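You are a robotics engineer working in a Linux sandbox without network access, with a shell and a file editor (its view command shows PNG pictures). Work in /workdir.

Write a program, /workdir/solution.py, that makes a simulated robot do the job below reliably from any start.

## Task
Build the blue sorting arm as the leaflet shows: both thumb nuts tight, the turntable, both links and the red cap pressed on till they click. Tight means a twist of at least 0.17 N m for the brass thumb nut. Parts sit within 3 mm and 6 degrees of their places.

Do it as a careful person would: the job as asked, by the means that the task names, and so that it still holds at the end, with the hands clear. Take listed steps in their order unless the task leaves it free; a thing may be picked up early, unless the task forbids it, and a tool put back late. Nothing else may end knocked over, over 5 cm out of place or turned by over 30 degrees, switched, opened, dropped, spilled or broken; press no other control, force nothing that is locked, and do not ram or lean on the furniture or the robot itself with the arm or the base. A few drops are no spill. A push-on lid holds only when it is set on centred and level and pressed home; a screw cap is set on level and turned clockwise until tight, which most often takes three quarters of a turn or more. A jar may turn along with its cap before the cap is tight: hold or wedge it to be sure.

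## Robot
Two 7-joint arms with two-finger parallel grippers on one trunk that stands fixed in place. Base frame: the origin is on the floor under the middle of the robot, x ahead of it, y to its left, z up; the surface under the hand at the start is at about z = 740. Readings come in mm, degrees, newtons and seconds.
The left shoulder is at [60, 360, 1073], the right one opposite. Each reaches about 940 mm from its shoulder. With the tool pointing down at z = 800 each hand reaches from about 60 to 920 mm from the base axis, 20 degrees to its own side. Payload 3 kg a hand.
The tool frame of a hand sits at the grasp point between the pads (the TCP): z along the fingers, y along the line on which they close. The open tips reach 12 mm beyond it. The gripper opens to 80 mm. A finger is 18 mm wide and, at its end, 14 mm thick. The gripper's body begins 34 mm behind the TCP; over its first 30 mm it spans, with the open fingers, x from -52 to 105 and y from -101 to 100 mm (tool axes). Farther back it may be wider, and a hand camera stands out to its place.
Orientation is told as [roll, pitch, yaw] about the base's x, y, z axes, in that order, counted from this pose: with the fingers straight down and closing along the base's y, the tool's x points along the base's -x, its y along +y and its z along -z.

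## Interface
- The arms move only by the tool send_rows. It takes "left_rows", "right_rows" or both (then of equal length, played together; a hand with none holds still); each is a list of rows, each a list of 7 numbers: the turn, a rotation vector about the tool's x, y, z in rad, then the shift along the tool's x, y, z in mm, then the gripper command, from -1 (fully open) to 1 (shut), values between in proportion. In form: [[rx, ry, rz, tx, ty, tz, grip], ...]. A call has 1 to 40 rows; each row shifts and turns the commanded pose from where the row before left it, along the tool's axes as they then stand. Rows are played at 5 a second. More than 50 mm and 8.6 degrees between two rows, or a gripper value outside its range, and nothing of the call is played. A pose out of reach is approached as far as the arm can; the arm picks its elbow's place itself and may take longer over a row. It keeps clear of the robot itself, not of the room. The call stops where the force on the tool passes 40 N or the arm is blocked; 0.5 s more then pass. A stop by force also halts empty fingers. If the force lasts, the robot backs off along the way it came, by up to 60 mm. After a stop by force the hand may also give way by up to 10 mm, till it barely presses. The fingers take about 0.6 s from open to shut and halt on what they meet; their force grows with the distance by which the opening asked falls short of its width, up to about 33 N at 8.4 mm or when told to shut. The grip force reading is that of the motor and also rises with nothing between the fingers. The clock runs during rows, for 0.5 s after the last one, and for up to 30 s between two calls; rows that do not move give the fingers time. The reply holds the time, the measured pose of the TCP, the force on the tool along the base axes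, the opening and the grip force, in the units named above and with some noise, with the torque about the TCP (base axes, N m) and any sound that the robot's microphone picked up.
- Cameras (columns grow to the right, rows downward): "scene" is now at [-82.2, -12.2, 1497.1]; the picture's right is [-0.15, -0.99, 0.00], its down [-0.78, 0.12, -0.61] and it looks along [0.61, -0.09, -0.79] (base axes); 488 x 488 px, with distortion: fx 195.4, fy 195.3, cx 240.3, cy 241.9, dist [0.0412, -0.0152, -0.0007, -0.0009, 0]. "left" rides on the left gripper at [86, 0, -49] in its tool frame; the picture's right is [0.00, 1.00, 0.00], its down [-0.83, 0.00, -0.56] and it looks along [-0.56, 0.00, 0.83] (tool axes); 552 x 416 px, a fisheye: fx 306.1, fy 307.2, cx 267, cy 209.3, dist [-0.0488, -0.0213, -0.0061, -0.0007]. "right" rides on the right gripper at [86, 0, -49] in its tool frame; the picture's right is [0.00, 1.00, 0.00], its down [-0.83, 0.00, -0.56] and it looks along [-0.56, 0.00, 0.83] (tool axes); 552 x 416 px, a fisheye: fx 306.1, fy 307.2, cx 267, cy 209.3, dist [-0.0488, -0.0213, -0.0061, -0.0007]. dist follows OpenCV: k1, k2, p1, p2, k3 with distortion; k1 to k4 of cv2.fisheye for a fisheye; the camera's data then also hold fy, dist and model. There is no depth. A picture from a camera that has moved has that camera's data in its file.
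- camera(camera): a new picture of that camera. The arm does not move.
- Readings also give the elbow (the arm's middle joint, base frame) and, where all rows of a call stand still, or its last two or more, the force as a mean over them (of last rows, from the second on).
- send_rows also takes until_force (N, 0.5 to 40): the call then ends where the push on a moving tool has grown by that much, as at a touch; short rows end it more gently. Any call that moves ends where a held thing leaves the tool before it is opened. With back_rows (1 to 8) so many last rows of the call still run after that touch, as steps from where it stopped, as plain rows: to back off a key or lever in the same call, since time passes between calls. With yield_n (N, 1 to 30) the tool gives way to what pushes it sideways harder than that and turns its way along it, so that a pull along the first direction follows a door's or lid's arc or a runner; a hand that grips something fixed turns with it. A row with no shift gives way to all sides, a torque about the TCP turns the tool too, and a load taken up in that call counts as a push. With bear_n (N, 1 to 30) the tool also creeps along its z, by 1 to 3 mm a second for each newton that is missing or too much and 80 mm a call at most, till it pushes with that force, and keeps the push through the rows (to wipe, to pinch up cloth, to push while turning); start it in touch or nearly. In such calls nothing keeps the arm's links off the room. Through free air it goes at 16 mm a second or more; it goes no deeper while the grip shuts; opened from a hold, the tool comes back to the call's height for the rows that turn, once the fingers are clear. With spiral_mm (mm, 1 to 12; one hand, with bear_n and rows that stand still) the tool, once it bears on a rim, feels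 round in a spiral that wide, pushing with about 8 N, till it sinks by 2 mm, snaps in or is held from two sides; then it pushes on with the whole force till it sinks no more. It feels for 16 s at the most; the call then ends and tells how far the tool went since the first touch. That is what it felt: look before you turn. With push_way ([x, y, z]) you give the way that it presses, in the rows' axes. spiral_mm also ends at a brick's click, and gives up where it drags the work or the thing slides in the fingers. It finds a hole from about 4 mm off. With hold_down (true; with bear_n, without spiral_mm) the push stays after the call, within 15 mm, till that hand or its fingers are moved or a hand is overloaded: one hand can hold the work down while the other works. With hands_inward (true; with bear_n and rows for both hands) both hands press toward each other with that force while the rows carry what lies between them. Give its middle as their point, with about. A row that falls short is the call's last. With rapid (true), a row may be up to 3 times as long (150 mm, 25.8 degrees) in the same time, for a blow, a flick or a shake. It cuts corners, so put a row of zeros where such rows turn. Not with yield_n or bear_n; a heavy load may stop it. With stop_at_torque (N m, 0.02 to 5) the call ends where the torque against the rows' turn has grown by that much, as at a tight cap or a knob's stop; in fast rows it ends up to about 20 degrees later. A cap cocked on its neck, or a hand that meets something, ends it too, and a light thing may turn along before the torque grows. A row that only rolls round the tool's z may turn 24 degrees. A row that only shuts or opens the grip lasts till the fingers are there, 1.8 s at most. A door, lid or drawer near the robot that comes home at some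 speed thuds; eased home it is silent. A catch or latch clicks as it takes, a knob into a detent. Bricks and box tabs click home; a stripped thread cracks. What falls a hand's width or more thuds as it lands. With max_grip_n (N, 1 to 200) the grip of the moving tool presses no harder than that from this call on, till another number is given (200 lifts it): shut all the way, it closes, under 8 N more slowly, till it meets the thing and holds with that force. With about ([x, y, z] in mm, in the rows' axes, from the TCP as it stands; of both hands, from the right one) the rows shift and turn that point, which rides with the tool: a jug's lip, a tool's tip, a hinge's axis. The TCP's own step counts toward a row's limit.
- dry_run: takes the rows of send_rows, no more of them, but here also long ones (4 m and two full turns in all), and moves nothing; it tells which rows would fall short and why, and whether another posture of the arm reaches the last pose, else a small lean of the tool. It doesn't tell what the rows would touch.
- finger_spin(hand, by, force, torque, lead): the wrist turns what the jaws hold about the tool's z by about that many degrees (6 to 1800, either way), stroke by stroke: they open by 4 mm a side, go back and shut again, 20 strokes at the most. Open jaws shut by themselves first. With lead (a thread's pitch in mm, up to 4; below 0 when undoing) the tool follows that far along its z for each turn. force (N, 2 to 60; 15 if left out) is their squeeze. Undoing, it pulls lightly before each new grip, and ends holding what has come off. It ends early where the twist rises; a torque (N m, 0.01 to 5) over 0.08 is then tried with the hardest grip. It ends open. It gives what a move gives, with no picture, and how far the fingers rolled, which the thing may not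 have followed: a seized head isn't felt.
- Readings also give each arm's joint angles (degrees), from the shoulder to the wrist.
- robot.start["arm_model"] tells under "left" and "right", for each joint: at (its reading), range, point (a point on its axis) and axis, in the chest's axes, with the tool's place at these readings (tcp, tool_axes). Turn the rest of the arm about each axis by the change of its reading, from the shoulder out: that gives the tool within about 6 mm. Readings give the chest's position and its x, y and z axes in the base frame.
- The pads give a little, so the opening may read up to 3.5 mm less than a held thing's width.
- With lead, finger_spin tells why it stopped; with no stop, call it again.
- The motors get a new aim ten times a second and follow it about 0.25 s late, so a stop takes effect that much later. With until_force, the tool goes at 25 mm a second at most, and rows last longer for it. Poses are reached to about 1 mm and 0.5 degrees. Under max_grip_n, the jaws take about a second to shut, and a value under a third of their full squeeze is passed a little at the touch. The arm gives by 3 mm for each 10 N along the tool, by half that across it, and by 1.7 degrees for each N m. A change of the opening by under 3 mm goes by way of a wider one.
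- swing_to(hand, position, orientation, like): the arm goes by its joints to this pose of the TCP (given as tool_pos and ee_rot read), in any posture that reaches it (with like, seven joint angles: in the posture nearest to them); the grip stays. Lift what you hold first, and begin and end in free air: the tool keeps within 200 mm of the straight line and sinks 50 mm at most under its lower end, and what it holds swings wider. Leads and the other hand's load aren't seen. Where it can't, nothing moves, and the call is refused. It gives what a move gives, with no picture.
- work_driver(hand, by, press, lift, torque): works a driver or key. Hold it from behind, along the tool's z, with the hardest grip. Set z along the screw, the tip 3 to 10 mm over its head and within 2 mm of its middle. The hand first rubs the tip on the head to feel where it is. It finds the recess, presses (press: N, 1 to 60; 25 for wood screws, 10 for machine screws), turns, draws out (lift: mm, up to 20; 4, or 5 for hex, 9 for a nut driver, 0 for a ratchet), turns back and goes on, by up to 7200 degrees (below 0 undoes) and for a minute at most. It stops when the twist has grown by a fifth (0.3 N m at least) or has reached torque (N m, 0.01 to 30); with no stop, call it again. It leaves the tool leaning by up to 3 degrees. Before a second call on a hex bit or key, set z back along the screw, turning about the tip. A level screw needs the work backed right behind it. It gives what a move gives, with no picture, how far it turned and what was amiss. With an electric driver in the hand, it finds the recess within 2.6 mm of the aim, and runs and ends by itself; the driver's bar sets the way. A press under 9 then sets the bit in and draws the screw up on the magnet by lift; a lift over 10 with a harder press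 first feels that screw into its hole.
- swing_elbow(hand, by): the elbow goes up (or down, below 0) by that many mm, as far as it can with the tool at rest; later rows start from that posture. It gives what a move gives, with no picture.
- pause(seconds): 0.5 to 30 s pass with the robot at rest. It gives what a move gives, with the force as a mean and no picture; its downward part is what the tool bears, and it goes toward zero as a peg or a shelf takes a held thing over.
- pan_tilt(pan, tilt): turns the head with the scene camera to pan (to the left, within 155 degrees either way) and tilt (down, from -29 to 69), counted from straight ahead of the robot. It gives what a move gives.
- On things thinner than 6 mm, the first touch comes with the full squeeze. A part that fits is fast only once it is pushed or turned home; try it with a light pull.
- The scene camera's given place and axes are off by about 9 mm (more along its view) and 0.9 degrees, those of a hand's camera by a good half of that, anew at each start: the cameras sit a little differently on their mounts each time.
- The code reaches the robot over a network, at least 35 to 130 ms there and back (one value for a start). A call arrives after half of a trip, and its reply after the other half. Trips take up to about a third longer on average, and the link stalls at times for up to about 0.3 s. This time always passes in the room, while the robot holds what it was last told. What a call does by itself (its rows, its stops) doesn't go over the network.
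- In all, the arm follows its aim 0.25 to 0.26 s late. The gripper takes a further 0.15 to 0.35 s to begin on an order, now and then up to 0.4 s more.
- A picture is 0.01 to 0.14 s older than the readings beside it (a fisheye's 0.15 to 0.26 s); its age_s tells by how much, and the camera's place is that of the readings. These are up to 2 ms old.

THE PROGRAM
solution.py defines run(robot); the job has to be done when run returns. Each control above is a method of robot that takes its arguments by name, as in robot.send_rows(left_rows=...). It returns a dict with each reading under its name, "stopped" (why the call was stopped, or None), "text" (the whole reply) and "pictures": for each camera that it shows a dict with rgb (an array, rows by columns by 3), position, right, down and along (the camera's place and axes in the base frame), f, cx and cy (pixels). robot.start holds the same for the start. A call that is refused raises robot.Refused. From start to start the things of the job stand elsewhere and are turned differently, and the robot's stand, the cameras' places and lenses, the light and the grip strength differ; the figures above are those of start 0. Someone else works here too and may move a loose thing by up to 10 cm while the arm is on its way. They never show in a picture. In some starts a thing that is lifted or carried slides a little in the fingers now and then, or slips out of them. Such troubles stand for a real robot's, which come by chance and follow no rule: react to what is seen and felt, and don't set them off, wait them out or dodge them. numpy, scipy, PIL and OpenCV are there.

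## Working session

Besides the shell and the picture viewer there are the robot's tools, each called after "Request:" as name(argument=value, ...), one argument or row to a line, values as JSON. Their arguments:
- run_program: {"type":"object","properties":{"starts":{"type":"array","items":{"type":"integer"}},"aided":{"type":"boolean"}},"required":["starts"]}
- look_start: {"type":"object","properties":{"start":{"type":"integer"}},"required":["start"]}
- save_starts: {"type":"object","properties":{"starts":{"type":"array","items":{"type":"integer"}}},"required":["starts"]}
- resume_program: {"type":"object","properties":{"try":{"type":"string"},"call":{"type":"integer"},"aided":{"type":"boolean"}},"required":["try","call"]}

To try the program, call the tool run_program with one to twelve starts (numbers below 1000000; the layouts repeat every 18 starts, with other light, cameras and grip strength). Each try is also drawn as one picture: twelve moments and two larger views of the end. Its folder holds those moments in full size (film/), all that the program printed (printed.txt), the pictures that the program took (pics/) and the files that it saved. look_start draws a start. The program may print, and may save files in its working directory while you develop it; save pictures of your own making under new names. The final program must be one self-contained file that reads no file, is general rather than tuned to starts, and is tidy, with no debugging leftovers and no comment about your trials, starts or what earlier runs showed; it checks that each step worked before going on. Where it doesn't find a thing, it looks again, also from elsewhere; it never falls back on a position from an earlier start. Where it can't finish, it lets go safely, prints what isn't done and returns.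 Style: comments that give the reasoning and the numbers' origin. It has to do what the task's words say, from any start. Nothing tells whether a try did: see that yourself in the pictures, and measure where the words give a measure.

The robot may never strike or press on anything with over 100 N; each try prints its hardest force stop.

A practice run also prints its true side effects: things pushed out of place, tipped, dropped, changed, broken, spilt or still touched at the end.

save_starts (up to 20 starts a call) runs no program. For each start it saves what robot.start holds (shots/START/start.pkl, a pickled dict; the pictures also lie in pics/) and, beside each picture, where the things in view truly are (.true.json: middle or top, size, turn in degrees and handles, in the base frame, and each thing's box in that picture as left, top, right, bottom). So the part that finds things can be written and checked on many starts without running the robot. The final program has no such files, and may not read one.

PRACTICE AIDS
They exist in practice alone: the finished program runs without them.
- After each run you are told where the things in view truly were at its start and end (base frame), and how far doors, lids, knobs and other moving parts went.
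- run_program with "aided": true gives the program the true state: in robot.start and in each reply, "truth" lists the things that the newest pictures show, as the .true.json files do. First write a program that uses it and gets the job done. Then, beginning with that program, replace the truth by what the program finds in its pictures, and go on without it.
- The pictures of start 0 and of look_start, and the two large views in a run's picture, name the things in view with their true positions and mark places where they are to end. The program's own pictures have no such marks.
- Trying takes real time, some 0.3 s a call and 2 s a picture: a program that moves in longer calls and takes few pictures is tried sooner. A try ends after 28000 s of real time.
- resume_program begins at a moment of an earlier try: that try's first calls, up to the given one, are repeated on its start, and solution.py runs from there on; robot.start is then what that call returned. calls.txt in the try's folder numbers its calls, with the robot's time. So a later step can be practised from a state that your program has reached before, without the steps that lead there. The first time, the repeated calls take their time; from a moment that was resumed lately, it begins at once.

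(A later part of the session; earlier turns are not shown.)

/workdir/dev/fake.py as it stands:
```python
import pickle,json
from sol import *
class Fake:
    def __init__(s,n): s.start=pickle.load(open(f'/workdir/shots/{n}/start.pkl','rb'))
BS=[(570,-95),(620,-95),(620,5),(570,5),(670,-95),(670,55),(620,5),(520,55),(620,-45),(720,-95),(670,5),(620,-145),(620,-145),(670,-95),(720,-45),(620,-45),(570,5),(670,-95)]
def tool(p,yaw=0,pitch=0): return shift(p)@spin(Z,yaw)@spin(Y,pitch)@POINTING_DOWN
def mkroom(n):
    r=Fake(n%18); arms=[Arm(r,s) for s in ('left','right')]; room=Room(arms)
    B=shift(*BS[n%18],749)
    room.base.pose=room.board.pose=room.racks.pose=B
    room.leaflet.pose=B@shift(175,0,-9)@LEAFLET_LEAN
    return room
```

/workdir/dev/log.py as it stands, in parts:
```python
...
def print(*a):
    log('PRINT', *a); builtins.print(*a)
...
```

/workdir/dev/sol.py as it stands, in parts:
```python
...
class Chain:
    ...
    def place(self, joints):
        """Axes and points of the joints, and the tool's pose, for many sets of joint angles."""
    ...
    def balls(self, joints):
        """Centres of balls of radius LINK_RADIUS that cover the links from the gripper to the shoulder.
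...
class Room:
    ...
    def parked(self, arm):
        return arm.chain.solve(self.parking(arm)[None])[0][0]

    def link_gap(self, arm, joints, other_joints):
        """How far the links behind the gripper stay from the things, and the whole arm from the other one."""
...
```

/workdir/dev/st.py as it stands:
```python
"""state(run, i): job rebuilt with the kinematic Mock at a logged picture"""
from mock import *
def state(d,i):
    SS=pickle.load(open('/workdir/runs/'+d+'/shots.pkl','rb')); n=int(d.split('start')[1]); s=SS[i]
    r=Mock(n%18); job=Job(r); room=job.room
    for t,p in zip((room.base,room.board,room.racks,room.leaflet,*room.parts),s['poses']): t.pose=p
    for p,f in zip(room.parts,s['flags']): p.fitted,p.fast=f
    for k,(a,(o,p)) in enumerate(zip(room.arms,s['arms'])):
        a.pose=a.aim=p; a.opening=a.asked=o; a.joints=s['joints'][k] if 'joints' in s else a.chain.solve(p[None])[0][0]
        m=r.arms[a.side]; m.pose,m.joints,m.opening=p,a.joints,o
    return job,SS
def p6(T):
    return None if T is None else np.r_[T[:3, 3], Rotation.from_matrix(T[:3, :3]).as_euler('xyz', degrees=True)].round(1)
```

```bash
cd /workdir; awk '/DROP clamp/{f=1} f{print; n++} n>26{exit}' runs/038_start20/log.txt | cut -c1-190; echo; awk '/DROP right small/{f=1} f{print; n++} /== right link/{if(f)exit}' runs/038_start35/log.txt | grep -v '#[0-9]* {' | cut -c1-190; echo; grep -A12 -m1 "red cap: the right hand was" runs/038_start79/log.txt | cut -c1-170; grep -B6 -m1 "red cap: the right hand was" runs/038_start79/log.txt | cut -c1-170
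```

```text
[ 189.2]   DROP clamp plate row 1 of 12 at [511.3 169.9 816. ]
[ 193.8] PRINT clamp plate: it slipped out of the fingers
[ 193.8] == clamp plate #107
[ 193.8]   find [('clamp plate', array([550.7, 111.4, 823.5]))]
[ 235.2]   measure v26 clamp plate False 0.39 None 
[ 258.6]   measure v28 clamp plate False 0.34 None 
[ 317.2]   measure v34 clamp plate False 0.44 None 
[ 337.5]   measure v36 clamp plate False 0.42 None 
[ 359.6]   measure v38 clamp plate False 0.55 None 
[ 420.2]   measure v43 clamp plate False 0.30 None 
[ 443.1]   measure v45 clamp plate True 0.41 [676.3  59.4 769.7 -20.4 -60.6  -0.3] err [ 197.2 -164.8   11.8] tilt 63/0 yaw -0/1
[ 466.0]   measure v47 clamp plate True 0.30 [ 679.3    9.4  776.3   -3.8  -88.7 -176.1] err [ 204.8 -215.6   17.3] tilt 89/0 yaw -176/1
[ 466.0]   take left w 5.0 tcp [15.7 22.9  2.5] tilt 15 yaw -90 cost 13.6 STOPOVER [660.1 455.3 740.4] steep 0
[ 489.4]       shown clamp plate 0.36 899
[ 489.4] PRINT clamp plate: it has moved since it was measured
[ 489.4] == clamp plate #202
[ 495.0]   measure v50 clamp plate False 0.46 None 
[ 495.0] PRINT clamp plate: it is not to be seen
[ 495.0] == clamp plate #210
[ 495.0]   find [('clamp plate', array([681.8,   9.4, 776.3]))]
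[ 545.3]   measure v55 clamp plate False 0.33 None 
[ 566.7]   measure v57 clamp plate True 0.60 [494.7 224.  751.9  -0.3  22.9 179.8] err [16.7 -1.  -4.8] tilt 23/0 yaw 180/1
[ 589.4]   measure v59 clamp plate False 0.41 None 
[ 589.4] PRINT clamp plate: it is not to be seen
[ 589.4] == clamp plate #241
[ 589.4]   find [('clamp plate', array([493.7, 224. , 754.2]))]
[ 645.9]   measure v64 clamp plate False 0.43 None 

[ 993.9]   DROP right small servo row 5 of 12 at [659.7   2.  903.4]
[ 999.3] PRINT right small servo: it slipped out of the fingers
[ 999.3] == right small servo #468
[ 999.3]   find [('right small servo', array([665.1, -50.1, 904.1]))]
[1049.8]   measure v82 right small servo True 0.84 [ 656.7   44.   749.    -0.     0.  -178.3] err [0.8 0.5 0.2] tilt 0/90 yaw -178/92
[1059.3]   measure v84 right small servo True 0.66 [ 656.3   44.7  749.8   -0.5    1.9 -178.8] err [-0.2  1.   1. ] tilt 2/90 yaw -179/92
[1073.5]   measure v86 wooden head True 0.90 [583.4  16.4 749.    0.    0.  -87.4] err [-0.6  0.4  0. ] tilt 0/0 yaw -87/93
[1073.5]   take left w 26.0 tcp [-0.  0. 20.] tilt 0 yaw -87 cost 0.6 STOPOVER [559.7 365.2 740. ] steep 0
[1093.0]   taken o 25.6 miss [-0.4  0.  -0.3 -0.   0.3  0. ]
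[1098.2]   hold v88 [0.96, 0.96]  change [-0.5  0.5 -0.9  0.6  0.2  0.2] err [0.4 0.8 1. ] tilt 0/0 yaw -0/180
[1102.3]   lowered [ 0.2 -0.8  0.7 -0.1  0.3 -0.3] tilt 1
[1110.8]   measure v90 wooden head True 0.84 [ 560.2  365.   740.6    0.     0.6 -179.6] err [0.  1.  0.6] tilt 1/0 yaw -180/180
[1110.8] == right small servo #524
[1117.6]   measure v92 right small servo True 0.80 [ 657.2   44.2  749.    -0.    -0.  -178.8] err [1.2 0.7 0.3] tilt 0/90 yaw -179/92
[1117.6]   take right w 36.8 tcp [10.   2.5 27.8] tilt 60 yaw -179 cost 10.7 STOPOVER [ 551.  -264.2  748.9] steep 0
[1168.2]   taken o 36.5 miss [-0.4  0.  -0.2  0.   0.1 -0. ]
[1179.9]   hold v94 [0.91, 0.91]  change [ 0.5 -0.2 -1.8  0.1  0.9 -0.9] err [-0.2  0.2  0.8] tilt 1/90 yaw -60/211
[1186.8]   lowered [ 1.1  0.6  1.6 -0.1  0.3 -0. ] tilt 59
[1191.7] == right small servo #552
[1201.1]   measure v96 right small servo True 0.74 [ 551.6 -265.9  749.9    0.1   -0.5  -59.9] err [-0.3 -0.6  1.1] tilt 1/90 yaw -60/210
[1201.1]   take right w 36.8 tcp [ 0.   2.5 22. ] tilt 1 yaw 120 cost 2.7 home
[1232.7]   taken o 37.1 miss [ 0.8  0.   0.  -0.   0.  -0. ]
[1238.3]   hold v98 [0.75, 0.75]  change [ 0.9 -0.   0.1  0.6 -2.2  0.3] err [-0.7  0.4  0.9] tilt 2/90 yaw -179/91
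[1238.3]   seat at [ 671.1 -127.1  823.     0.     0.  -178.7] tilt 0 #572
[1250.7]   seated short 1.4  [-0.3  0.1  1.4  0.  -0.2  0.1]
[1264.1]   verify v100 True 0.77 [-1.1  0.8  0.9  0.5 -0.4  1.5] err [-0.4  0.3  0.6] tilt 1/90 yaw -178/92 base [668.9 -94.5   0.5]
[1264.1] == left small servo #584
[1279.9]   measure v102 left small servo True 0.86 [649.6 196.  749.6  -0.1  -0.3   0.2] err [-0.5  0.5  0.9] tilt 0/90 yaw 0/-90
[1279.9]   take left w 13.0 tcp [  0.  -19.5  20. ] tilt 0 yaw -90 cost 2.1 home
[1303.6]   taken o 12.6 miss [-0.2  0.  -0.3 -0.   0.   0. ]
[1310.3]   hold v104 [0.76, 0.76]  change [ 0.7  0.4 -1.1  0.4 -0.5  0.8] err [-0.1  1.4  1.9] tilt 1/90 yaw 1/-88
[1310.3]   seat at [668.9 -62.6 823.    0.    0.    1.8] tilt 0 #608
[1342.3]   seated short 40.9  [ 3.2 -1.4 40.9 -0.  -0.4 -0.8]
[1349.0]   INSERT FAILED
[1368.7]   hold v106 [0.75, 0.74] TWO change [ 0.5  0.  -0.2 -0.   1.8  0. ] err [1.  1.8 3.3] tilt 2/89 yaw 2/-87
[1368.7]   seat at [668.8 -62.6 823.    0.    0.    2. ] tilt 1 #630
[1396.7]   seated short 41.2  [ 2.1 -1.4 41.2 -0.1  0.2 -0.7]
[1402.1]   INSERT FAILED
[1426.1]   hold v108 [0.73, 0.71] TWO change [-0.2  0.1 -0.1 -0.1  0.4 -0.2] err [-0.1  1.8  2.6] tilt 0/90 yaw 2/-88
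[1426.1]   seat at [669.3 -62.5 823.    0.    0.    1.6] tilt 1 #647
[1463.8]   seated short 41.3  [-0.4 -4.3 41.3  0.1 -0.3 -1. ]
[1470.6]   INSERT FAILED
[1470.6] PRINT left small servo: it does not go in
[1470.6] == left small servo #657
[1470.6]   hold v109 [0.75, 0.75]  change [-0.1 -0.   0.   0.1 -0.1  0.3] err [0.2 1.6 2.2] tilt 0/90 yaw 2/-87
[1487.0]   hold v110 [0.78, 0.77]  change [-0.5  0.   0.  -0.  -0.9 -0.1] err [ 0.4 -0.8  1.1] tilt 1/90 yaw -119/152
[1497.3]   lowered [ 1.8  0.8  2.2 -0.1 -0.3 -0.1] tilt 1
[1523.5]   verify v114 True 0.67 [ 0.4  0.1 -1.3  0.5 -0.9  1.4] err [ 1.2  0.1 -1.9] tilt 1/0 yaw 2/2 base [669.3 -94.8   0.4]
[1545.3]   measure v116 left small servo True 0.72 [ 550.2 -266.9  749.7    0.6    0.3 -119.2] err [-0.8 -0.2  0.9] tilt 1/90 yaw -119/151
[1545.3]   take right w 13.0 tcp [  0.  -19.5  20. ] tilt 1 yaw -29 cost 2.3 home
[1582.1]   taken o 12.8 miss [ 0.6 -0.  -0.6  0.   0.  -0. ]
[1591.9]   hold v118 [0.67, 0.7]  change [ 0.4 -0.1 -0.5  0.4  1.1 -0.4] err [ 0.6 -0.5  0.9] tilt 2/91 yaw 2/-87
[1591.9]   seat at [668.  -62.7 823.    0.    0.    1.3] tilt 0 #703
[1605.7]   seated short 1.2  [-0.3 -0.1  1.2 -0.1  0.1 -0.1]
[1618.4]   verify v120 True 0.78 [-0.5  0.2  0.9  0.4 -1.8  1.5] err [ 0.6 -0.   0.7] tilt 2/90 yaw 2/-88 base [668.8 -94.7   0.3]
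[1618.4] == bridge #715
[1627.7]   measure v122 bridge True 0.82 [ 572.2 -399.1  749.1   -0.    -0.    16.7] err [ 0.2 -0.1  0.6] tilt 0/0 yaw 17/197
[1627.7]   take right w 10.0 tcp [ 0.  -5.7 22. ] tilt 30 yaw 107 cost 4.0 home
[1652.6]   taken o 9.5 miss [-1.1  0.   0.   0.   0.4 -0. ]
[1657.7]   hold v124 [0.78, 0.78]  change [-0.3 -0.1 -0.5  0.3  0.2  0.2] err [-0.   0.1  0.8] tilt 1/0 yaw -178/182
[1657.7]   seat at [ 669.   -94.7  852.     0.     0.  -178.2] tilt 30 #738
[1667.3]   seated short 1.2  [-0.9 -0.6  1.2 -0.3 -0.2 -0.2]
[1680.1]   verify v126 True 0.82 [ 0.8  0.1  1.3  0.1 -0.5  1.4] err [-0.1 -0.2  0.4] tilt 0/0 yaw 2/182 base [669.1 -94.4   0.4]
[1680.1] == right link #750

[1862.2] PRINT red cap: the right hand was stopped on its way (stopped in row 7 (right hand): the arm was blocked (forearm on something outside); the commanded pose is no
[1862.2] == red cap #856
[1866.9]   measure v149 red cap True 0.85 [ 306.8 -246.7  740.    -0.     0.    -4.5] err [-0.2 -0.7 -0.7] tilt 0/0 yaw -4/151
[1866.9]   take left w 16.0 tcp [-0. -0. 15.] tilt 0 yaw 176 cost 3.0 home
[1871.8]       #864 {} [ 359.4 -325.8 1010. ] F [-0.6 -0.5  0.2] o 36.6 stopped in row 9 (right hand): the arm was blocked  
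[1871.8]       lag right 14 [121.9  13.4] [ 33. -40. -29. 160. -15.  66.   9.]
[1873.7] PRINT red cap: the right hand was stopped on its way (stopped in row 9 (right hand): the arm was blocked; the commanded pose is now the measured one)
[1873.7] == red cap #865
[1878.7]   measure v151 red cap True 0.84 [ 306.7 -246.6  739.1   -0.     0.7   66.7] err [-0.3 -0.6 -1.5] tilt 1/0 yaw 67/151
[1878.7]   take left w 16.0 tcp [-5.5  0.  15. ] tilt 1 yaw 7 cost 4.6 home
[1884.6]       #873 {} [ 373.9 -313.6 1076.9] F [-1.1  0.2 -0.3] o 36.6 stopped in row 10 (right hand): the arm was blocked  
[1884.6]       lag right 15 [111.5  29.1] [ 37. -37. -24. 148. -14.  80.  -3.]
[1886.6] PRINT red cap: the right hand was stopped on its way (stopped in row 10 (right hand): the arm was blocked; the commanded pose is now the measured one)
[1843.0]   verify v145 True 0.77 [-0.5 -0.1  0.1 -0.3 -1.3  0. ] err [-1.5 -0.5  0.4] tilt 1/0 yaw 0/1 base [518.7  55.7   0.4]
[1843.0] == red cap #843
[1852.7]   measure v147 red cap True 0.83 [ 306.7 -246.6  739.2    0.     0.8   62.6] err [-0.3 -0.5 -1.5] tilt 1/0 yaw 63/151
[1852.7]   take left w 16.0 tcp [-3.  0. 15.] tilt 1 yaw 3 cost 2.6 home
[1857.9]       #853 {} [ 372.3 -366.7  988.9] F [ 0.7 -0.7  0.2] o 36.6 stopped in row 7 (right hand): the arm was blocked (forearm on somethi  
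[1857.9]       lag right 11 [108.2  16.5] [ 28. -38. -33. 161. -17.  60.  -3.]
[1862.2] PRINT red cap: the right hand was stopped on its way (stopped in row 7 (right hand): the arm was blocked (forearm on something outside); the commanded pose is no
```

```bash
cd /workdir/dev; export OMP_NUM_THREADS=1 OPENBLAS_NUM_THREADS=1; cat > b5.py <<'E'
from st import *
np.set_printoptions(suppress=True,precision=0,linewidth=200)
job,SS=state('038_start79',147); a=job.room.arms[1]; room=job.room
for q in ([22,-49,-22,148,-17,80,5],[28,-38,-33,161,-17,60,-3],[33,-40,-29,160,-15,66,9],[37,-37,-24,148,-14,80,-3],np.degrees(room.parked(a))):
    q=np.radians(q); B=a.chain.balls(q[None])[0]; ax,pt,_=a.chain.place(q[None]); print(np.degrees(q),B[:,1],'elbow',pt[0,3],'axis',ax[0,3]*100,room.link_gap(a,q[None],room.parked(room.arms[0])))
E
timeout 60 python3 b5.py; cat data.py | head -30; cat d3.py | head -30; awk '/DROP forearm/{f=1} f{print; n++} /left side plate: it is not/{if(f)exit}' ../runs/038_start35/log.txt | grep -v '#[0-9]* {' | cut -c1-170 | tail -42; grep -n "STOPOVER" ../runs/038_start86/log.txt | cut -c1-150
```

```text
[ 22. -49. -22. 148. -17.  80.   5.] [-397. -396. -396. -345. -356. -412. -420. -428. -436. -443. -451. -459. -434. -409. -385.] elbow [-103. -459. 1338.] axis [-12.  95.  28.] [60.]
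[ 28. -38. -33. 161. -17.  60.  -3.] [-377. -383. -388. -336. -351. -403. -413. -424. -434. -444. -455. -465. -439. -413. -386.] elbow [ -42. -465. 1364.] axis [-2. 94. 34.] [53.]
[ 33. -40. -29. 160. -15.  66.   9.] [-333. -336. -339. -302. -327. -366. -384. -402. -420. -438. -456. -474. -445. -417. -388.] elbow [ -42. -474. 1361.] axis [-17.  94.  31.] [45.]
[ 37. -37. -24. 148. -14.  80.  -3.] [-304. -299. -295. -269. -299. -331. -354. -376. -398. -420. -443. -465. -439. -412. -386.] elbow [ -24. -465. 1371.] axis [-29.  92.  24.] [54.]
[-12. -43.   0. 156.   0.  67. -12.] [-425. -425. -425. -340. -322. -407. -393. -380. -366. -353. -340. -326. -335. -343. -351.] elbow [ -94. -326. 1359.] axis [21. 98. -0.] [93.]
"""offline access to logged views"""
import pickle,glob,time
from fake import *
def save(name,rgb,k=1):
    if k!=1: rgb=cv2.resize(rgb,None,fx=k,fy=k,interpolation=cv2.INTER_CUBIC)
    cv2.imwrite(name,np.ascontiguousarray(np.clip(rgb,0,255).astype(np.uint8)[:,:,::-1]))
def load(run,only=None):
    d=glob.glob(f'/workdir/runs/{run}')[0]; S=pickle.load(open(d+'/shots.pkl','rb'))
    fs=[f for f in sorted(glob.glob(d+'/pics/*.png'),key=lambda f:int(f.split('/')[-1].split('_')[0])) if '/000_' not in f and 'scene' not in f]
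    cams={}; V=[]
    for i,(s,f) in enumerate(zip(S,fs)):
        assert s['side'] in f.split('/')[-1]
        if only is not None and i not in only: V.append(None); continue
        rgb=cv2.imread(f)[:,:,::-1].copy()
        if s['side'] not in cams:
            c=cams[s['side']]=Camera(dict(s['pic'],rgb=rgb),s['tool']); c.given=s['given']; c.mount=s['mount']
        hands=[Thing(hand_shape(round(o),side==s['side']),p) for side,(o,p) in zip(('left','right'),s['arms'])]
        v=View(rgb,cams[s['side']],s['tool'],hands); v.rgb=rgb; v.tag=s['tag']; v.side=s['side']; v.truth=s['truth']; v.number=i; v.poses=s['poses']; v.shot=s
        V.append(v)
    return V
def truths(V):
    T={}
    for v in V:
        for t in v.truth or []:
            if not any(n==t['name'] and norm(np.array(c)-t['centre'])<5 for n,c in T): T[(t['name'],tuple(t['centre']))]=t
    return list(T.values())
def draw(v,things,centre=None,half=None,k=2,others=(),gamma=.8,text=''):
    if centre is None: A=np.array([[k,0,0],[0,k,0.]]); size=(int(552*k),int(416*k))
    else:
        c=v.project(np.array(centre,float)); A=np.array([[k,0,k*(half-c[0])],[0,k,k*(half-c[1])]]); size=(int(2*half*k),)*2
from d2 import *
import sys
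C=[c for p in ('028_*','033_*','036_*') for c in cases(p)]
sel=[int(a) for a in sys.argv[2:]] or range(len(C))
ims=[]
for k in sel:
    d,name,idx,last=C[k]
    e,room,part,views,t=case(d,name,idx); known=room.things(part); spot=np.r_[last[:2],760]; kind=part.kind
    t0=time.time(); out=[]
    for place in clumps(kind,views,known,spot,200):
        f=best_fit(kind,free_guesses(kind,views,known,place),views,known)
        out.append((f,place))
    s=' | '.join('%3.0f>%s'%(norm(p-t['centre']), '-' if f[2] is None else '%.0f %.2f %.0f'%(norm(apply(f[2],kind.shape.middle)-t['centre']),f[1],f[0])) for f,p in out)
    print(k,d[1:3],d[9:],name,'%.0fs'%(time.time()-t0),s,flush=True)
    f=max(out,key=lambda o:o[0][0])[0]
    ims+=[draw(v,[Thing(kind.shape,f[2])],t['centre'],110,1.2,known,text=str(k)) for v in views]
grid(ims,f'/workdir/v/{sys.argv[1]}.png',6)
[2484.1]   verify v186 True 0.47 [-1.3  2.1  3.   3.5  2.1  0.6] err [-3.4 -0.4  4.8] tilt 4/16 yaw 1/-3 base [669.3 -94.8   0.3]
[2484.1]       shown left side plate 0.43 145
[2484.1] == red cap #1089
[2501.2]   measure v188 red cap True 0.89 [ 724.6 -219.8  749.     0.     0.  -133.5] err [-0.4  0.2 -0.7] tilt 0/0 yaw -134/0
[2501.2]   take right w 16.0 tcp [-0.  -0.  18.5] tilt 0 yaw 76 cost 3.0 home
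[2523.6]   taken o 15.0 miss [-0.2  0.  -0.2 -0.  -0.4  0. ]
[2523.6]   DROP red cap row 24 of 24 at [559.1 -95.8 903.8]
[2533.4] PRINT red cap: it slipped out of the fingers
[2533.4] == red cap #1110
[2533.4]   find [('red cap', array([557.2, -95.7, 904.3]))]
[2561.2]   measure v194 red cap True 0.64 [567.7 -89.2 864.8  -0.   16.1  54.2] err [-0.3 -0.8 -1.1] tilt 16/16 yaw 54/-85
[2561.2]       shown left side plate 0.37 338
[2581.5]   verify v198 False 0.34 False  base [668.8 -94.9   0.3]
[2581.5]       shown left small servo 0.45 403
[2604.9]   verify v202 False 0.33 False  base [668.8 -95.    0.4]
[2604.9]       shown bridge 0.36 1108
[2624.7]   verify v206 False 0.33 False  base [668.7 -94.6   0.5]
[2624.7]       shown forearm 0.42 3934
[2643.3]   verify v210 True 0.51 [ 0.6 -0.2  0.  -1.   1.8  0.3] err [-1.7 -0.7  2.2] tilt 2/16 yaw 1/-3 base [669.  -94.7   0.3]
[2643.3] PRINT red cap: an earlier part is out of place
[2643.3] == left side plate #1183
[2643.3]   find [('left side plate', array([667.7, -63.1, 833.8])), ('left small servo', array([668.5, -60.7, 837.2])), ('bridge', array([668.7, -95.6, 860.5]))]
[2684.6]   measure v215 left side plate False 0.46 None 
[2710.7]   measure v217 left side plate False 0.49 None 
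[2795.0]   measure v226 left side plate False 0.33 None 
[2818.3]   measure v228 left side plate False 0.38 None 
[2836.8]   measure v230 left side plate False 0.30 None 
[2880.2]   measure v235 left side plate False 0.57 None 
[2896.8]   measure v237 left side plate False 0.43 None 
[2909.9]   measure v239 left side plate False 0.45 None 
[2974.7]   measure v244 left small servo False 0.39 None 
[3003.1]   measure v246 left small servo True 0.37 [ 643.2  -72.7  788.2 -156.8  -49.6    2.8] err [ -6.2 -13.8 -69. ] tilt 127/100 yaw 3/-88
[3003.1]       shown right small servo 0.46 795
[3003.1]       shown forearm 0.47 3560
[3065.9]   measure v251 bridge True 0.30 [664.2 -85.3 862.4  11.9   9.1   2.8] err [-0.3  0.   0.6] tilt 15/15 yaw 3/181
[3065.9]       shown wooden head 0.44 241
[3086.3]       swing right True [  11.    9.   13.  130.   46.   43. -115.] 
[3088.0]       swing right True [ 39.  -2.  -5. 146.  74.  15. -95.] 
[3094.7]   verify v255 False 0.88 [0.1 0.3 1.3 0.1 0.6 9.1] err [ 0.4 -0.1  0.7] tilt 1/0 yaw 9/189 base [669.3 -94.5   0.4]
[3094.7]       shown forearm 0.38 2545
[3100.5]   verify v257 True 0.52 [0.5 0.9 2.3 0.4 1.1 0.7] err [-2.3 -0.1  5.2] tilt 1/16 yaw 1/-3 base [668.7 -94.9   0.4]
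[3109.1] PRINT left side plate: it is not to be seen
70:[ 636.1]   take left w 6.0 tcp [ 0.  0. 60.] tilt 1 yaw -0 cost 9.5 STOPOVER [709.8 464.5 742.7] steep 90
79:[ 720.2]   take left w 6.0 tcp [ 0. -0. 60.] tilt 1 yaw -180 cost 10.4 STOPOVER [520.6 385.2 742.4] steep 90
84:[ 751.7]   take left w 6.0 tcp [ 0.  0. 60.] tilt 1 yaw -180 cost 9.9 STOPOVER [520.6 385.2 742.4] steep 90
```

```bash
cd /workdir; wc -l src/*.py; cat build.sh; cat src/80_job.py
```

```text
   277 src/10_geometry.py
   271 src/20_kit.py
   262 src/30_arm.py
   215 src/40_room.py
   240 src/50_camera.py
   266 src/55_find.py
   338 src/60_eyes.py
   130 src/70_grips.py
   144 src/75_plan.py
    91 src/77_push.py
   339 src/80_job.py
  2573 total
#!/bin/sh
# ./build.sh [extra dev files]  -> solution.py (and dev/sol.py for offline use)
cd /workdir
python3 - "$@" <<'P'
import glob,sys
body='\n\n\n'.join(open(f).read().strip('\n') for f in sorted(glob.glob('src/*.py')))+'\n'
open('dev/sol.py','w').write(body)
open('solution.py','w').write(body+''.join('\n\n'+open(f).read() for f in sys.argv[1:]))
P
python3 -m py_compile solution.py
# --------------------------------------------------------------------------------------------
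# The job
# --------------------------------------------------------------------------------------------

PITCH = 1.0    # the nuts go down by 1 mm a turn
ATTEMPTS = 16  # carries for one part, stopovers included


class Job:
    def __init__(self, robot):
        self.room = Room([Arm(robot, side) for side in ('left', 'right')])
        self.eyes = Eyes(self.room)
        self.twist = 0.25   # N m for the nuts: half as much again as the 0.17 that the task asks for

    def go(self, arm, pose):
        self.eyes.use(arm)
        if not self.room.travel_anyhow(arm, pose):
            raise Trouble(f'the {arm.side} hand has no clear way there')

    def reach_for(self, arm, part, tool, width):
        """Bring the open fingers round a part, looking once more on the way."""
        arm.shunned.append(tool)
        arm.asked = width + SPARE
        self.go(arm, tool @ shift(-BACK * Z))
        try:
            self.eyes.check(self.eyes.picture(arm), part)
        except Trouble:
            arm.shunned.pop()
            raise
        arm.glide(tool @ shift(-4 * Z), 5, until_force=4)
        if not arm.stopped:
            arm.settle(tool @ shift(-4 * Z), 1.0)
            arm.glide(tool, 2, until_force=4)
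        if not arm.near(tool, 3, 3):
            arm.glide(arm.aim @ shift(-BACK * Z))
            raise Trouble('the fingers met something on their way to it')
        arm.shunned.pop()

    def take(self, part, carry, out):
        _, arm, tool, pose, width, _ = carry
        self.reach_for(arm, part, tool, width)
        arm.open(0)
        arm.send(still=2)
        # By the task, the opening may read up to 3.5 mm less than the width held.
        if not max(width - 4, 2) < arm.opening < width + 2:
            arm.shunned.append(tool)
            self.let_go(arm, width)
            raise Trouble(f'the fingers did not close on its {width:.0f} mm')
        # The pads have centred and squared it; the hand's miss remains along them.
        miss = untwist(inv(arm.pose) @ tool) * (1, 0, 1, 0, 1, 0)
        arm.part, arm.hold, arm.held_width = part, twist(miss) @ inv(tool) @ pose, arm.opening
        part.fitted = part.fast = False
        arm.glide(shift(out) @ arm.aim, 5, until_force=12)
        if arm.stopped:
            arm.shunned.append(tool)
            self.let_go(arm, width)
            raise Trouble('it is caught on something')

    def let_go(self, arm, width):
        if arm.part:
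            arm.part.pose, arm.part = arm.pose @ arm.hold, None
        arm.open(width + SPARE)
        arm.send(still=1)
        arm.glide(arm.aim @ shift(-BACK * Z))

    def bring(self, arm, berths, thorough):
        """Carry the held part to just before a berth and look at it there; returns the berth and its pose in it."""
        for _ in range(3):
            plan = berthing(self.room, arm, berths)
            if not plan:
                break
            berth, pose = plan
            hover = shift(-berth.way * (berth.lead + HOVER)) @ pose
            arm.shunned.append(pose @ inv(arm.hold))
            self.go(arm, hover @ inv(arm.hold))
            arm.shunned.pop()
            # The hand's own camera sees a link edge on, and so may not tell that it has sunk.
            view = self.eyes.measure_hold(arm, thorough or arm.part.kind is LINK)
            if np.less(apart(arm.pose @ arm.hold, hover), (5, 5)).all():
                if berth.final:
                    self.eyes.measure_mates(arm.part, self.eyes.build_views + [view])
                return berth, pose
        raise Trouble('the hand can not bring it there as it is held')

    def seat(self, arm, entry, home):
        """Feel the held part along the way between two tool poses; returns how far short of the end it stays."""
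        way = unit(home[:3, 3] - entry[:3, 3])

        def short():
            return (home[:3, 3] - arm.pose[:3, 3]) @ way

        arm.glide(entry, 5, until_force=4)
        if not arm.stopped:
            arm.settle(entry)
        for _ in range(4):
            arm.glide(shift(way * (short() + 2)) @ arm.aim, 2, until_force=3)
            before = short()
            if arm.clicked or before < 1.5:
                break
            # A plain push first: a spiral drags the work about when the part is already in its slot.
            arm.bear(way, 6)
            if -arm.force @ way < 3 and short() > 1.5 and not arm.clicked:   # the push has not built up yet
                arm.bear(way, 6)
            if short() > max(before - 1.5, 2.5) and not arm.clicked:
                arm.bear(way, 6, spiral_mm=3)
            if short() > before - 1.5 or short() < 1.5:
                break
        return short()

    def press(self, arm, entry, home):
        """Set a part on its upright shaft and press it till it clicks; whether it did."""
        if self.seat(arm, entry, home) < 5:
            for force in (8, 13, 18):
                if not arm.clicked:
                    arm.bear(-Z, force)
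        return arm.clicked

    def push_on(self, arm, entry, home):
        """Push a link onto its level shaft till it clicks; whether it did.

        The loose stack under the shaft gives way at 1 N, leaning by 3/4 of a degree for each mm and
        lifting the shaft's tip.  So depth tells nothing, and the link has to lean and rise along.
        The click takes 2 N, while 6 N lever the side plate up: with no click at 3.5, another aim is tried.
        """
        way = unit(home[:3, 3] - entry[:3, 3])
        across, hole = np.cross(Z, way), apply(home @ arm.hold, LINK_HOLE)
        for aside, up in ((0, 1.2), (0, 2.8), (1.6, 1.6), (-1.6, 1.6), (0, -0.3)):
            aim = shift(aside * across + up * Z)
            arm.glide(aim @ entry, 4, until_force=6)
            if arm.stopped:
                break
            arm.settle(aim @ entry)
            for depth in (-3, -1.5, 0, 1.5, 3, 4, 5, 6, 7, 8):
                if not arm.clicked and -arm.force @ way < 3.5:
                    beyond = max(depth + 1.3, 0)
                    arm.glide(aim @ shift(depth * way + 0.08 * beyond * Z) @ spin(across, 0.75 * beyond, hole) @ home, 2)
            if arm.clicked:
                arm.glide(aim @ shift(-0.6 * Z) @ home, 2)
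                break
        return arm.clicked

    def insert(self, arm, berth, pose):
        """One go at sliding the held part into a berth; where it fails, the part is drawn back."""
        part = arm.part
        entry = shift(-berth.way * (berth.lead + 3)) @ pose
        if berth.final:
            entry, pose = (part.kind.nearest(self.room.goal(part, back), pose) for back in (part.lead + 3, part.thread))
        entry, home = entry @ inv(arm.hold), pose @ inv(arm.hold)
        clicks, arm.clicked = berth.final and part.clicks, False
        if clicks:
            done = (self.push_on if part.kind is LINK else self.press)(arm, entry, home)
        else:   # half of the shortest guided way, 6 mm, tells a part that is in from one that stands on the rim
            done = self.seat(arm, entry, home) < 3
        if not done:
            farthest = arm.pose
            arm.glide(shift(-3 * berth.way) @ farthest)   # the push ends first, lest that pass for a pull
            arm.glide(shift(-berth.way * HOVER) @ entry, 4, until_force=10)
            if not arm.stopped:
                return False
            arm.glide(farthest, 3, until_force=10)   # it holds against a pull, so it is on after all
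        part.fast = clicks
        return True

    def lower(self, arm, pose):
        """Set the held part down by touch."""
        arm.glide(shift(4 * Z) @ pose @ inv(arm.hold), 4, until_force=3)
        if not arm.stopped:
            arm.glide(shift(-12 * Z) @ arm.aim, 2, until_force=3)

    def put(self, arm, berths):
        """Put the held part in a berth and let go; True if that was its final place."""
        for again in (False, True, True):
            berth, pose = self.bring(arm, berths, again)
            if not berth.lead:
                self.lower(arm, pose)
            if not berth.lead or self.insert(arm, berth, pose):
                self.let_go(arm, arm.held_width + 0.5)
                return berth.final
        arm.part.balked = berth.final
        raise Trouble('it does not go in')

    def push(self, part, arm, tool, move):
        """Push a part along with the shut fingers; 4 N end it, well before the base would slide."""
        self.reach_for(arm, part, tool, -SPARE)
        arm.shunned.append(tool)
        for _ in range(8):   # a mere bump against the part ends the call too, but leaves no force
            arm.glide(shift(move + 4 * unit(move)) @ tool, 4, until_force=6)
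            if not arm.stopped or norm(arm.force) > 4:
                break
        part.lose(part.middle + (arm.pose - tool)[:3, 3])
        arm.glide(shift(-4 * unit(move)) @ arm.aim)
        arm.glide(arm.aim @ shift(-BACK * Z))

    def make_room(self, part):
        """For a part with no grip on it: carry off a neighbour that is in the way, or else push the part clear."""
        if (other := blocker(self.room, part)) and self.eyes.measure(other):
            planner = Planner(self.room, other)
            if carry := planner.detour(planner.takings(other.pose), 180):
                self.take(other, carry, planner.out)
                self.put(carry.arm, [carry.berth])
                self.eyes.measure(other)
                return
        if not (push := plan_push(self.room, part)):
            part.lose()   # it may have been seen wrongly
            raise Trouble('there is no grip on it')
        self.push(part, *push)

    def free_hands(self):
        for arm in self.room.arms:
            if arm.part:
                self.eyes.measure_hold(arm)
                self.put(arm, Planner(self.room, arm.part).anywhere())

    def tighten(self, nut):
        """Screw a nut down from straight above, with the fingertips 2 mm short of its underside."""
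        room = self.room
        grips = Grips([shift(0, 0, 14.2) @ POINTING_DOWN], [24.5], [0])
        nut.pose = shift(0, 0, max(nut.pose[2, 3] - room.goal(nut)[2, 3], 0)) @ room.goal(nut)
        stations = [Station(room, arm, nut, grips, nut.pose @ NUT.alike, HOVER * Z) for arm in room.arms]
        found = [(best[0] - 0.5 * (s.arm is self.eyes.active), s) for s in stations if (best := best_grip(grips, [s]))]
        if not found:
            raise Trouble('no hand reaches it from straight above')
        station = min(found, key=lambda f: f[0])[1]
        arm = station.arm
        self.reach_for(arm, nut, station.best(0)[0], 24.5)
        arm.settle(station.best(0)[0])
        # Fingers that roll without taking the nut along must not run down onto the clamp plate.
        lowest = room.goal(nut)[2, 3] + 12.3
        for _ in range(4):
            turns = min((arm.pose[2, 3] - lowest) / PITCH, 3)
            if turns > 0.3 and not arm.stopped:
                # A lighter squeeze slips on the tight nut before the twist is felt to rise.
                arm.read(arm.robot.finger_spin(hand=arm.side, by=360 * turns, force=30, torque=self.twist, lead=PITCH))
                arm.aim, arm.asked = arm.pose, arm.opening
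        tight = 'torque asked for' in arm.stopped
        arm.glide(arm.aim @ shift(-BACK * Z))
        if not tight:
            self.twist = max(self.twist - 0.02, 0.2)   # a weak grip may slip short of it
            raise Trouble('it did not come tight')

    def attempt(self, part):
        """One carry of the part, to its place or to a stopover."""
        eyes = self.eyes
        part.missing = False
        eyes.find_lost()
        if part.pose is None:   # it may lie where another is wrongly taken to be
            eyes.inspect()
        if self.next_part() is not part:
            raise Trouble('an earlier part is out of place')
        if part.pose is None or not eyes.measure(part):
            raise Trouble('it is not to be seen')
        if not self.is_on(part):
            planner = Planner(self.room, part)
            carry = planner.next_carry()
            if not carry:
                return self.make_room(part)
            self.take(part, carry, planner.out)
            if not self.put(carry.arm, [carry.berth]):
                return
            if not eyes.verify(part, part.thread):
                raise Trouble('it does not sit in its place')
        if part.thread:
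            part.fitted = False
            self.tighten(part)
            if not eyes.verify(part):
                raise Trouble('it is tight, but not down on the clamp plate')
            for other in self.room.parts:
                other.fast |= other is part or other.kind in (SERVO, PLATE)
        part.pose, part.fitted = part.kind.nearest(part.pose, self.room.goal(part)), True

    def is_on(self, part):
        """Whether a part needs no more carrying: a nut is on its stud, another in its place and clicked if it should."""
        if part.thread:
            off = apply(inv(self.room.goal(part)), part.pose[:3, 3])
            return norm(off[:2]) < 4 and off[2] < part.thread + 3 and part.kind.steepness(part.pose) < 15
        return part.fast >= part.clicks and (self.room.off_goal(part) < (part.leeway if part.fast else 1) * ALLOWED).all()

    def advance(self, part):
        """One step toward having a part in its place."""
        room, eyes = self.room, self.eyes
        self.free_hands()
        if part.balked:   # the fault may be with what it goes into
            part.balked = False
            eyes.inspect()
            for mate in part.mates:
                if mate.fitted:
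                    eyes.verify(mate)
        self.attempt(part)
        if part.fitted:
            for arm in room.arms:
                arm.shunned.clear()
            eyes.recheck(eyes.build_views)
            if not self.next_part():
                eyes.inspect()

    def next_part(self):
        """The first part in the leaflet's order that is not in its place, or None.

        The clamp plate can wedge on the studs with one end up.  The nut on that end draws it flat,
        while the other would lock it so: hence the nut over the higher end goes first.
        """
        room = self.room
        left = [part for part in room.parts if not part.fitted]
        if left and left[0].kind is NUT:
            up = next(part for part in room.parts if part.kind is PLATE).pose[:3, 2]
            return min((part for part in left if part.kind is NUT), key=lambda nut: room.goal(nut)[:3, 3] @ up)
        return left[0] if left else None

    def build(self):
        """Work on one part after the other, till none is left or one has used up its attempts."""
        attempts = collections.Counter()
        while (part := self.next_part()) and attempts[part] < ATTEMPTS:
            attempts[part] += 1
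            succeeds(part.name, self.advance, part)

    def finish(self):
        """Set down what is still held, and take both hands clear."""
        any(succeeds('setting down', self.free_hands) for _ in range(3))
        for arm in self.room.arms:
            any(succeeds('clearing the hands', self.eyes.park, arm) for _ in range(3))


def succeeds(what, action, *arguments):
    """Whether an action goes through.  After a Trouble, a refused call or any other fault the robot stands still."""
    try:
        action(*arguments)
    except Exception as fault:
        print(f'{what}: {fault}')
        return False
    return True


def run(robot):
    job = Job(robot)
    if any(succeeds('looking round', job.eyes.survey) for _ in range(3)):
        job.build()
    job.finish()
    left = [part.name for part in job.room.parts if not part.fitted]
    print('Not done: ' + ', '.join(left) if left else 'The sorting arm is built.')
```

```bash
cd /workdir; cat src/75_plan.py; cat dev/ed.py; cat dev/b5.py
```

```text
# --------------------------------------------------------------------------------------------
# Planning a carry
# --------------------------------------------------------------------------------------------

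HOVER = 26.0   # room under a carried part when it is looked at, enough for one that has slid in the fingers
FAIR = 9.0     # cost of a carry up to which no better one is sought; turning a part by 90 degrees costs about 7

# Leans and heights at which a part may be let go; the steep ones turn a flat part right over.
LEANS = [(8, 0), (16, 0), (24, 0), *itertools.product((36, 48, 60, 68), (0, 20))]

# pose: the part's, as the grip takes it, which may be any that looks alike.
Carry = collections.namedtuple('Carry', 'cost arm tool pose width berth')


class Berth:
    """Where a part is to be put: its poses there with their prices, the way in, and for how far it is guided."""

    def __init__(self, poses, prices=0, way=-Z, lead=0, final=False):
        self.poses, self.prices, self.way, self.lead, self.final = poses, prices, way, lead, final

    def station(self, room, arm, part, grips):
        return Station(room, arm, part, grips, self.poses, -self.way * (self.lead + HOVER), self.prices)


class Planner:
    """Plans for one part, as the room stands now."""

    def __init__(self, room, part):
        self.room, self.part, self.kind = room, part, part.kind
        # A link looks the same from both sides, but unless it has fallen it keeps facing as it was laid out.
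        self.alike = self.kind.alike[:1 if self.kind is LINK and self.kind.steepness(part.pose) < 45 else None]
        goal = room.goal(part, part.thread)
        self.home = Berth(goal @ self.alike, 0, goal[:3, :3] @ part.place[:3, :3].T @ part.way,
                          part.lead - part.thread, final=True)
        # The move that frees it: up, unless it is half way home.
        self.out = (HOVER + 20) * (-self.home.way if room.off_goal(part)[0] < part.lead + 2 else Z)

    def spots(self):
        """Level places on the board and beside it, with room for a leaning hand and in easy reach; near ones first."""
        room, radius = self.room, self.part.shape.radius
        grid = np.array(list(itertools.product(range(-200, 101, 10), range(-520, 481, 10), [0])), float)
        edge = (abs(grid - BOARD.middle) - (BOARD.high - BOARD.low) / 2)[:, :2].max(1)
        grid[edge > 0, 2] = -MAT
        grid = apply(room.board.pose, grid[(abs(edge) > radius + 10) & (grid[:, 0] > radius - 210)])
        grid = grid[room.slab_gap(grid + (radius + 5) * Z, False) > radius + 4]
        points = room.cloud(grid, 250, self.part)
        free = cKDTree(points[points[:, 2] > TABLE + MAT + 1, :2]).query(grid[:, :2])[0] - radius
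        stretch = np.min([abs(norm(grid - arm.chain.shoulder) - 600) for arm in room.arms], 0)
        worth, found = np.where(free > 10, np.minimum(free, 110) - 0.2 * stretch, -np.inf), []
        while len(found) < 4 and np.isfinite(worth.max()):
            found.append(grid[worth.argmax()])
            worth[norm(grid - found[-1]) < 150] = -np.inf
        return sorted(found, key=lambda spot: norm(spot - self.part.middle))

    def stopover(self, spot, rest, yaws=YAWS):
        """A berth on the floor.  The hand can't tilt far there, so the part may be let go leaning, if it falls back."""
        kind, leans = self.kind, [(X, 0, 0)]
        corners, height = apply(rest, kind.shape.corners), apply(rest, kind.centre)[2]
        for toward in (X, -X, Y, -Y):
            tipping = math.degrees(math.atan((corners[corners[:, 2] < 0.5] @ toward).max() / height))
            leans += [(np.cross(Z, toward), lean, lift) for lean, lift in LEANS if lean < max(0.7 * tipping, tipping - 10)]
        poses = np.array([shift(lift * Z) @ kind.grounded(spin(axis, lean) @ rest) for axis, lean, lift in leans])
        return Berth((shift(spot) @ yaws[:, None] @ poses).reshape(-1, 4, 4),
                     np.tile([(lean + lift) / 8 for _, lean, lift in leans], len(yaws)))

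    def rests(self, steepest):
        return sorted((r for r in self.kind.rests if self.kind.steepness(r) <= steepest), key=self.kind.steepness)

    def racks(self):
        return [] if self.part.rack is None else [Berth(self.room.board.pose @ self.part.rack @ self.alike, 1, lead=20)]

    def uprighter(self, pose, spots):
        """Berths in which the part would stand clearly more upright than at a pose."""
        steepest = self.kind.steepness(pose) - 35
        return [self.stopover(spot, rest) for rest in self.rests(steepest) for spot in spots] + (self.racks() if steepest > 0 else [])

    def takings(self, pose):
        """Stations for the hands that can take the part at a pose, the nearer hand first."""
        poses = pose @ self.alike
        grips = all_grips(self.kind).usable(self.part.shape, poses)
        stations = [Station(self.room, arm, self.part, grips, poses, self.out, taking=True)
                    for arm in sorted(self.room.arms, key=lambda arm: norm(pose[:3, 3] - arm.chain.shoulder))]
        return [station for station in stations if best_grip(grips, [station])]

    def carry(self, takings, berths, limit=math.inf):
        """The cheapest carry from one of the stations to one of the berths, or None."""
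        plan = None
        for taking, berth in itertools.product(takings, berths):
            arm, grips = taking.arm, taking.grips
            if found := best_grip(grips, [taking, berth.station(self.room, arm, self.part, grips)], limit):
                plan, limit = Carry(found[0], arm, *taking.best(found[1]), grips.widths[found[1]], berth), found[0] - 0.3
        return plan

    def detour(self, takings, steepest):
        """A carry to a stopover, with the part so turned there that the next carry takes it home or more upright."""
        plan, limit = None, math.inf
        for rest, spot in itertools.product(self.rests(steepest), self.spots):
            onward = [self.home, *self.uprighter(rest, [spot])]
            for yaws in [YAWS] if self.kind.round and abs(rest[2, 2]) > 0.99 else YAWS[:, None]:
                berth = self.stopover(spot, rest, yaws)
                if (first := self.carry(takings, [berth], limit - 3)) \
                        and (second := self.carry(self.takings(berth.poses[0]), onward, limit - first.cost)):
                    plan, limit = first, first.cost + second.cost - 0.5
            if limit < 2 * FAIR:
                break
        return plan

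    def next_carry(self):
        """Straight home if a fair grip allows it; else to a place where the part stands more upright, or more freely."""
        pose, steepness = self.part.pose, self.kind.steepness(self.part.pose)
        for turn in (0, 10, 20) if self.kind.round else (0,):   # a round part is also tried between its 12 steps
            if here := self.takings(pose @ spin(Z, turn)):
                return (self.carry(here, [self.home], FAIR) or self.carry(here, self.uprighter(pose, []), FAIR)
                        or self.detour(here, steepness - 35) or self.carry(here, [self.home])
                        or self.carry(here, self.uprighter(pose, self.spots)) or self.detour(here, 180))
        # It may lean farther than the hand can.  Pads that lean less still hold it well enough for a stopover.
        up = max((k * axis for k in BOTH for axis in pose[:3, :3].T), key=lambda axis: axis[2])
        for share in (0.5, 0.8):
            flatter = Thing(self.part.shape, align(up, up + share * (Z - up), self.part.middle) @ pose)
            if share * angle(up, Z) < 18 and (here := self.takings(shift((self.part.bottom - flatter.bottom) * Z) @ flatter.pose)):
                return self.detour(here, steepness - 35) or self.detour(here, 180)
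        return None

    def anywhere(self):
        """Berths for the part in the fingers; at worst it is put down as it hangs, from a little height."""
        berths = self.racks()
        hanging = self.kind.grounded(frame(self.part.pose[:3, :3]))
        for i, spot in enumerate(self.spots):
            for rest in self.kind.rests:
                berths.append(self.stopover(spot, rest))
                berths[-1].prices += i + self.kind.steepness(rest) / 20
            berths += [Berth(shift(spot + height * Z) @ YAWS @ hanging, 10 + i + height) for height in (0, 8, 20)]
        return berths


def berthing(room, arm, berths):
    """The cheapest (berth, part's pose there) for the part in the fingers, or None."""
    grips, plan, limit = Grips([inv(arm.hold)], [round(arm.held_width + 0.5)], [0]), None, math.inf
    for berth in berths:
        station = berth.station(room, arm, arm.part, grips)
        if found := best_grip(grips, [station], limit):
            limit, plan = found[0], (berth, station.best(0)[1])
    return plan
def sub(f, old, new):
    f='/workdir/src/'+f if '/' not in f else f
    s = open(f).read()
    assert s.count(old) == 1, (f, old, s.count(old))
    open(f, 'w').write(s.replace(old, new))
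def cut(f, a, b, new):
    f='/workdir/src/'+f if '/' not in f else f
    s = open(f).read(); assert s.count(a)==1,(f,a,s.count(a)); i = s.index(a); j = s.index(b, i) if b else len(s)
    open(f, 'w').write(s[:i] + new + s[j:])
from st import *
np.set_printoptions(suppress=True,precision=0,linewidth=200)
job,SS=state('038_start79',147); a=job.room.arms[1]; room=job.room
for q in ([22,-49,-22,148,-17,80,5],[28,-38,-33,161,-17,60,-3],[33,-40,-29,160,-15,66,9],[37,-37,-24,148,-14,80,-3],np.degrees(room.parked(a))):
    q=np.radians(q); B=a.chain.balls(q[None])[0]; ax,pt,_=a.chain.place(q[None]); print(np.degrees(q),B[:,1],'elbow',pt[0,3],'axis',ax[0,3]*100,room.link_gap(a,q[None],room.parked(room.arms[0])))
```

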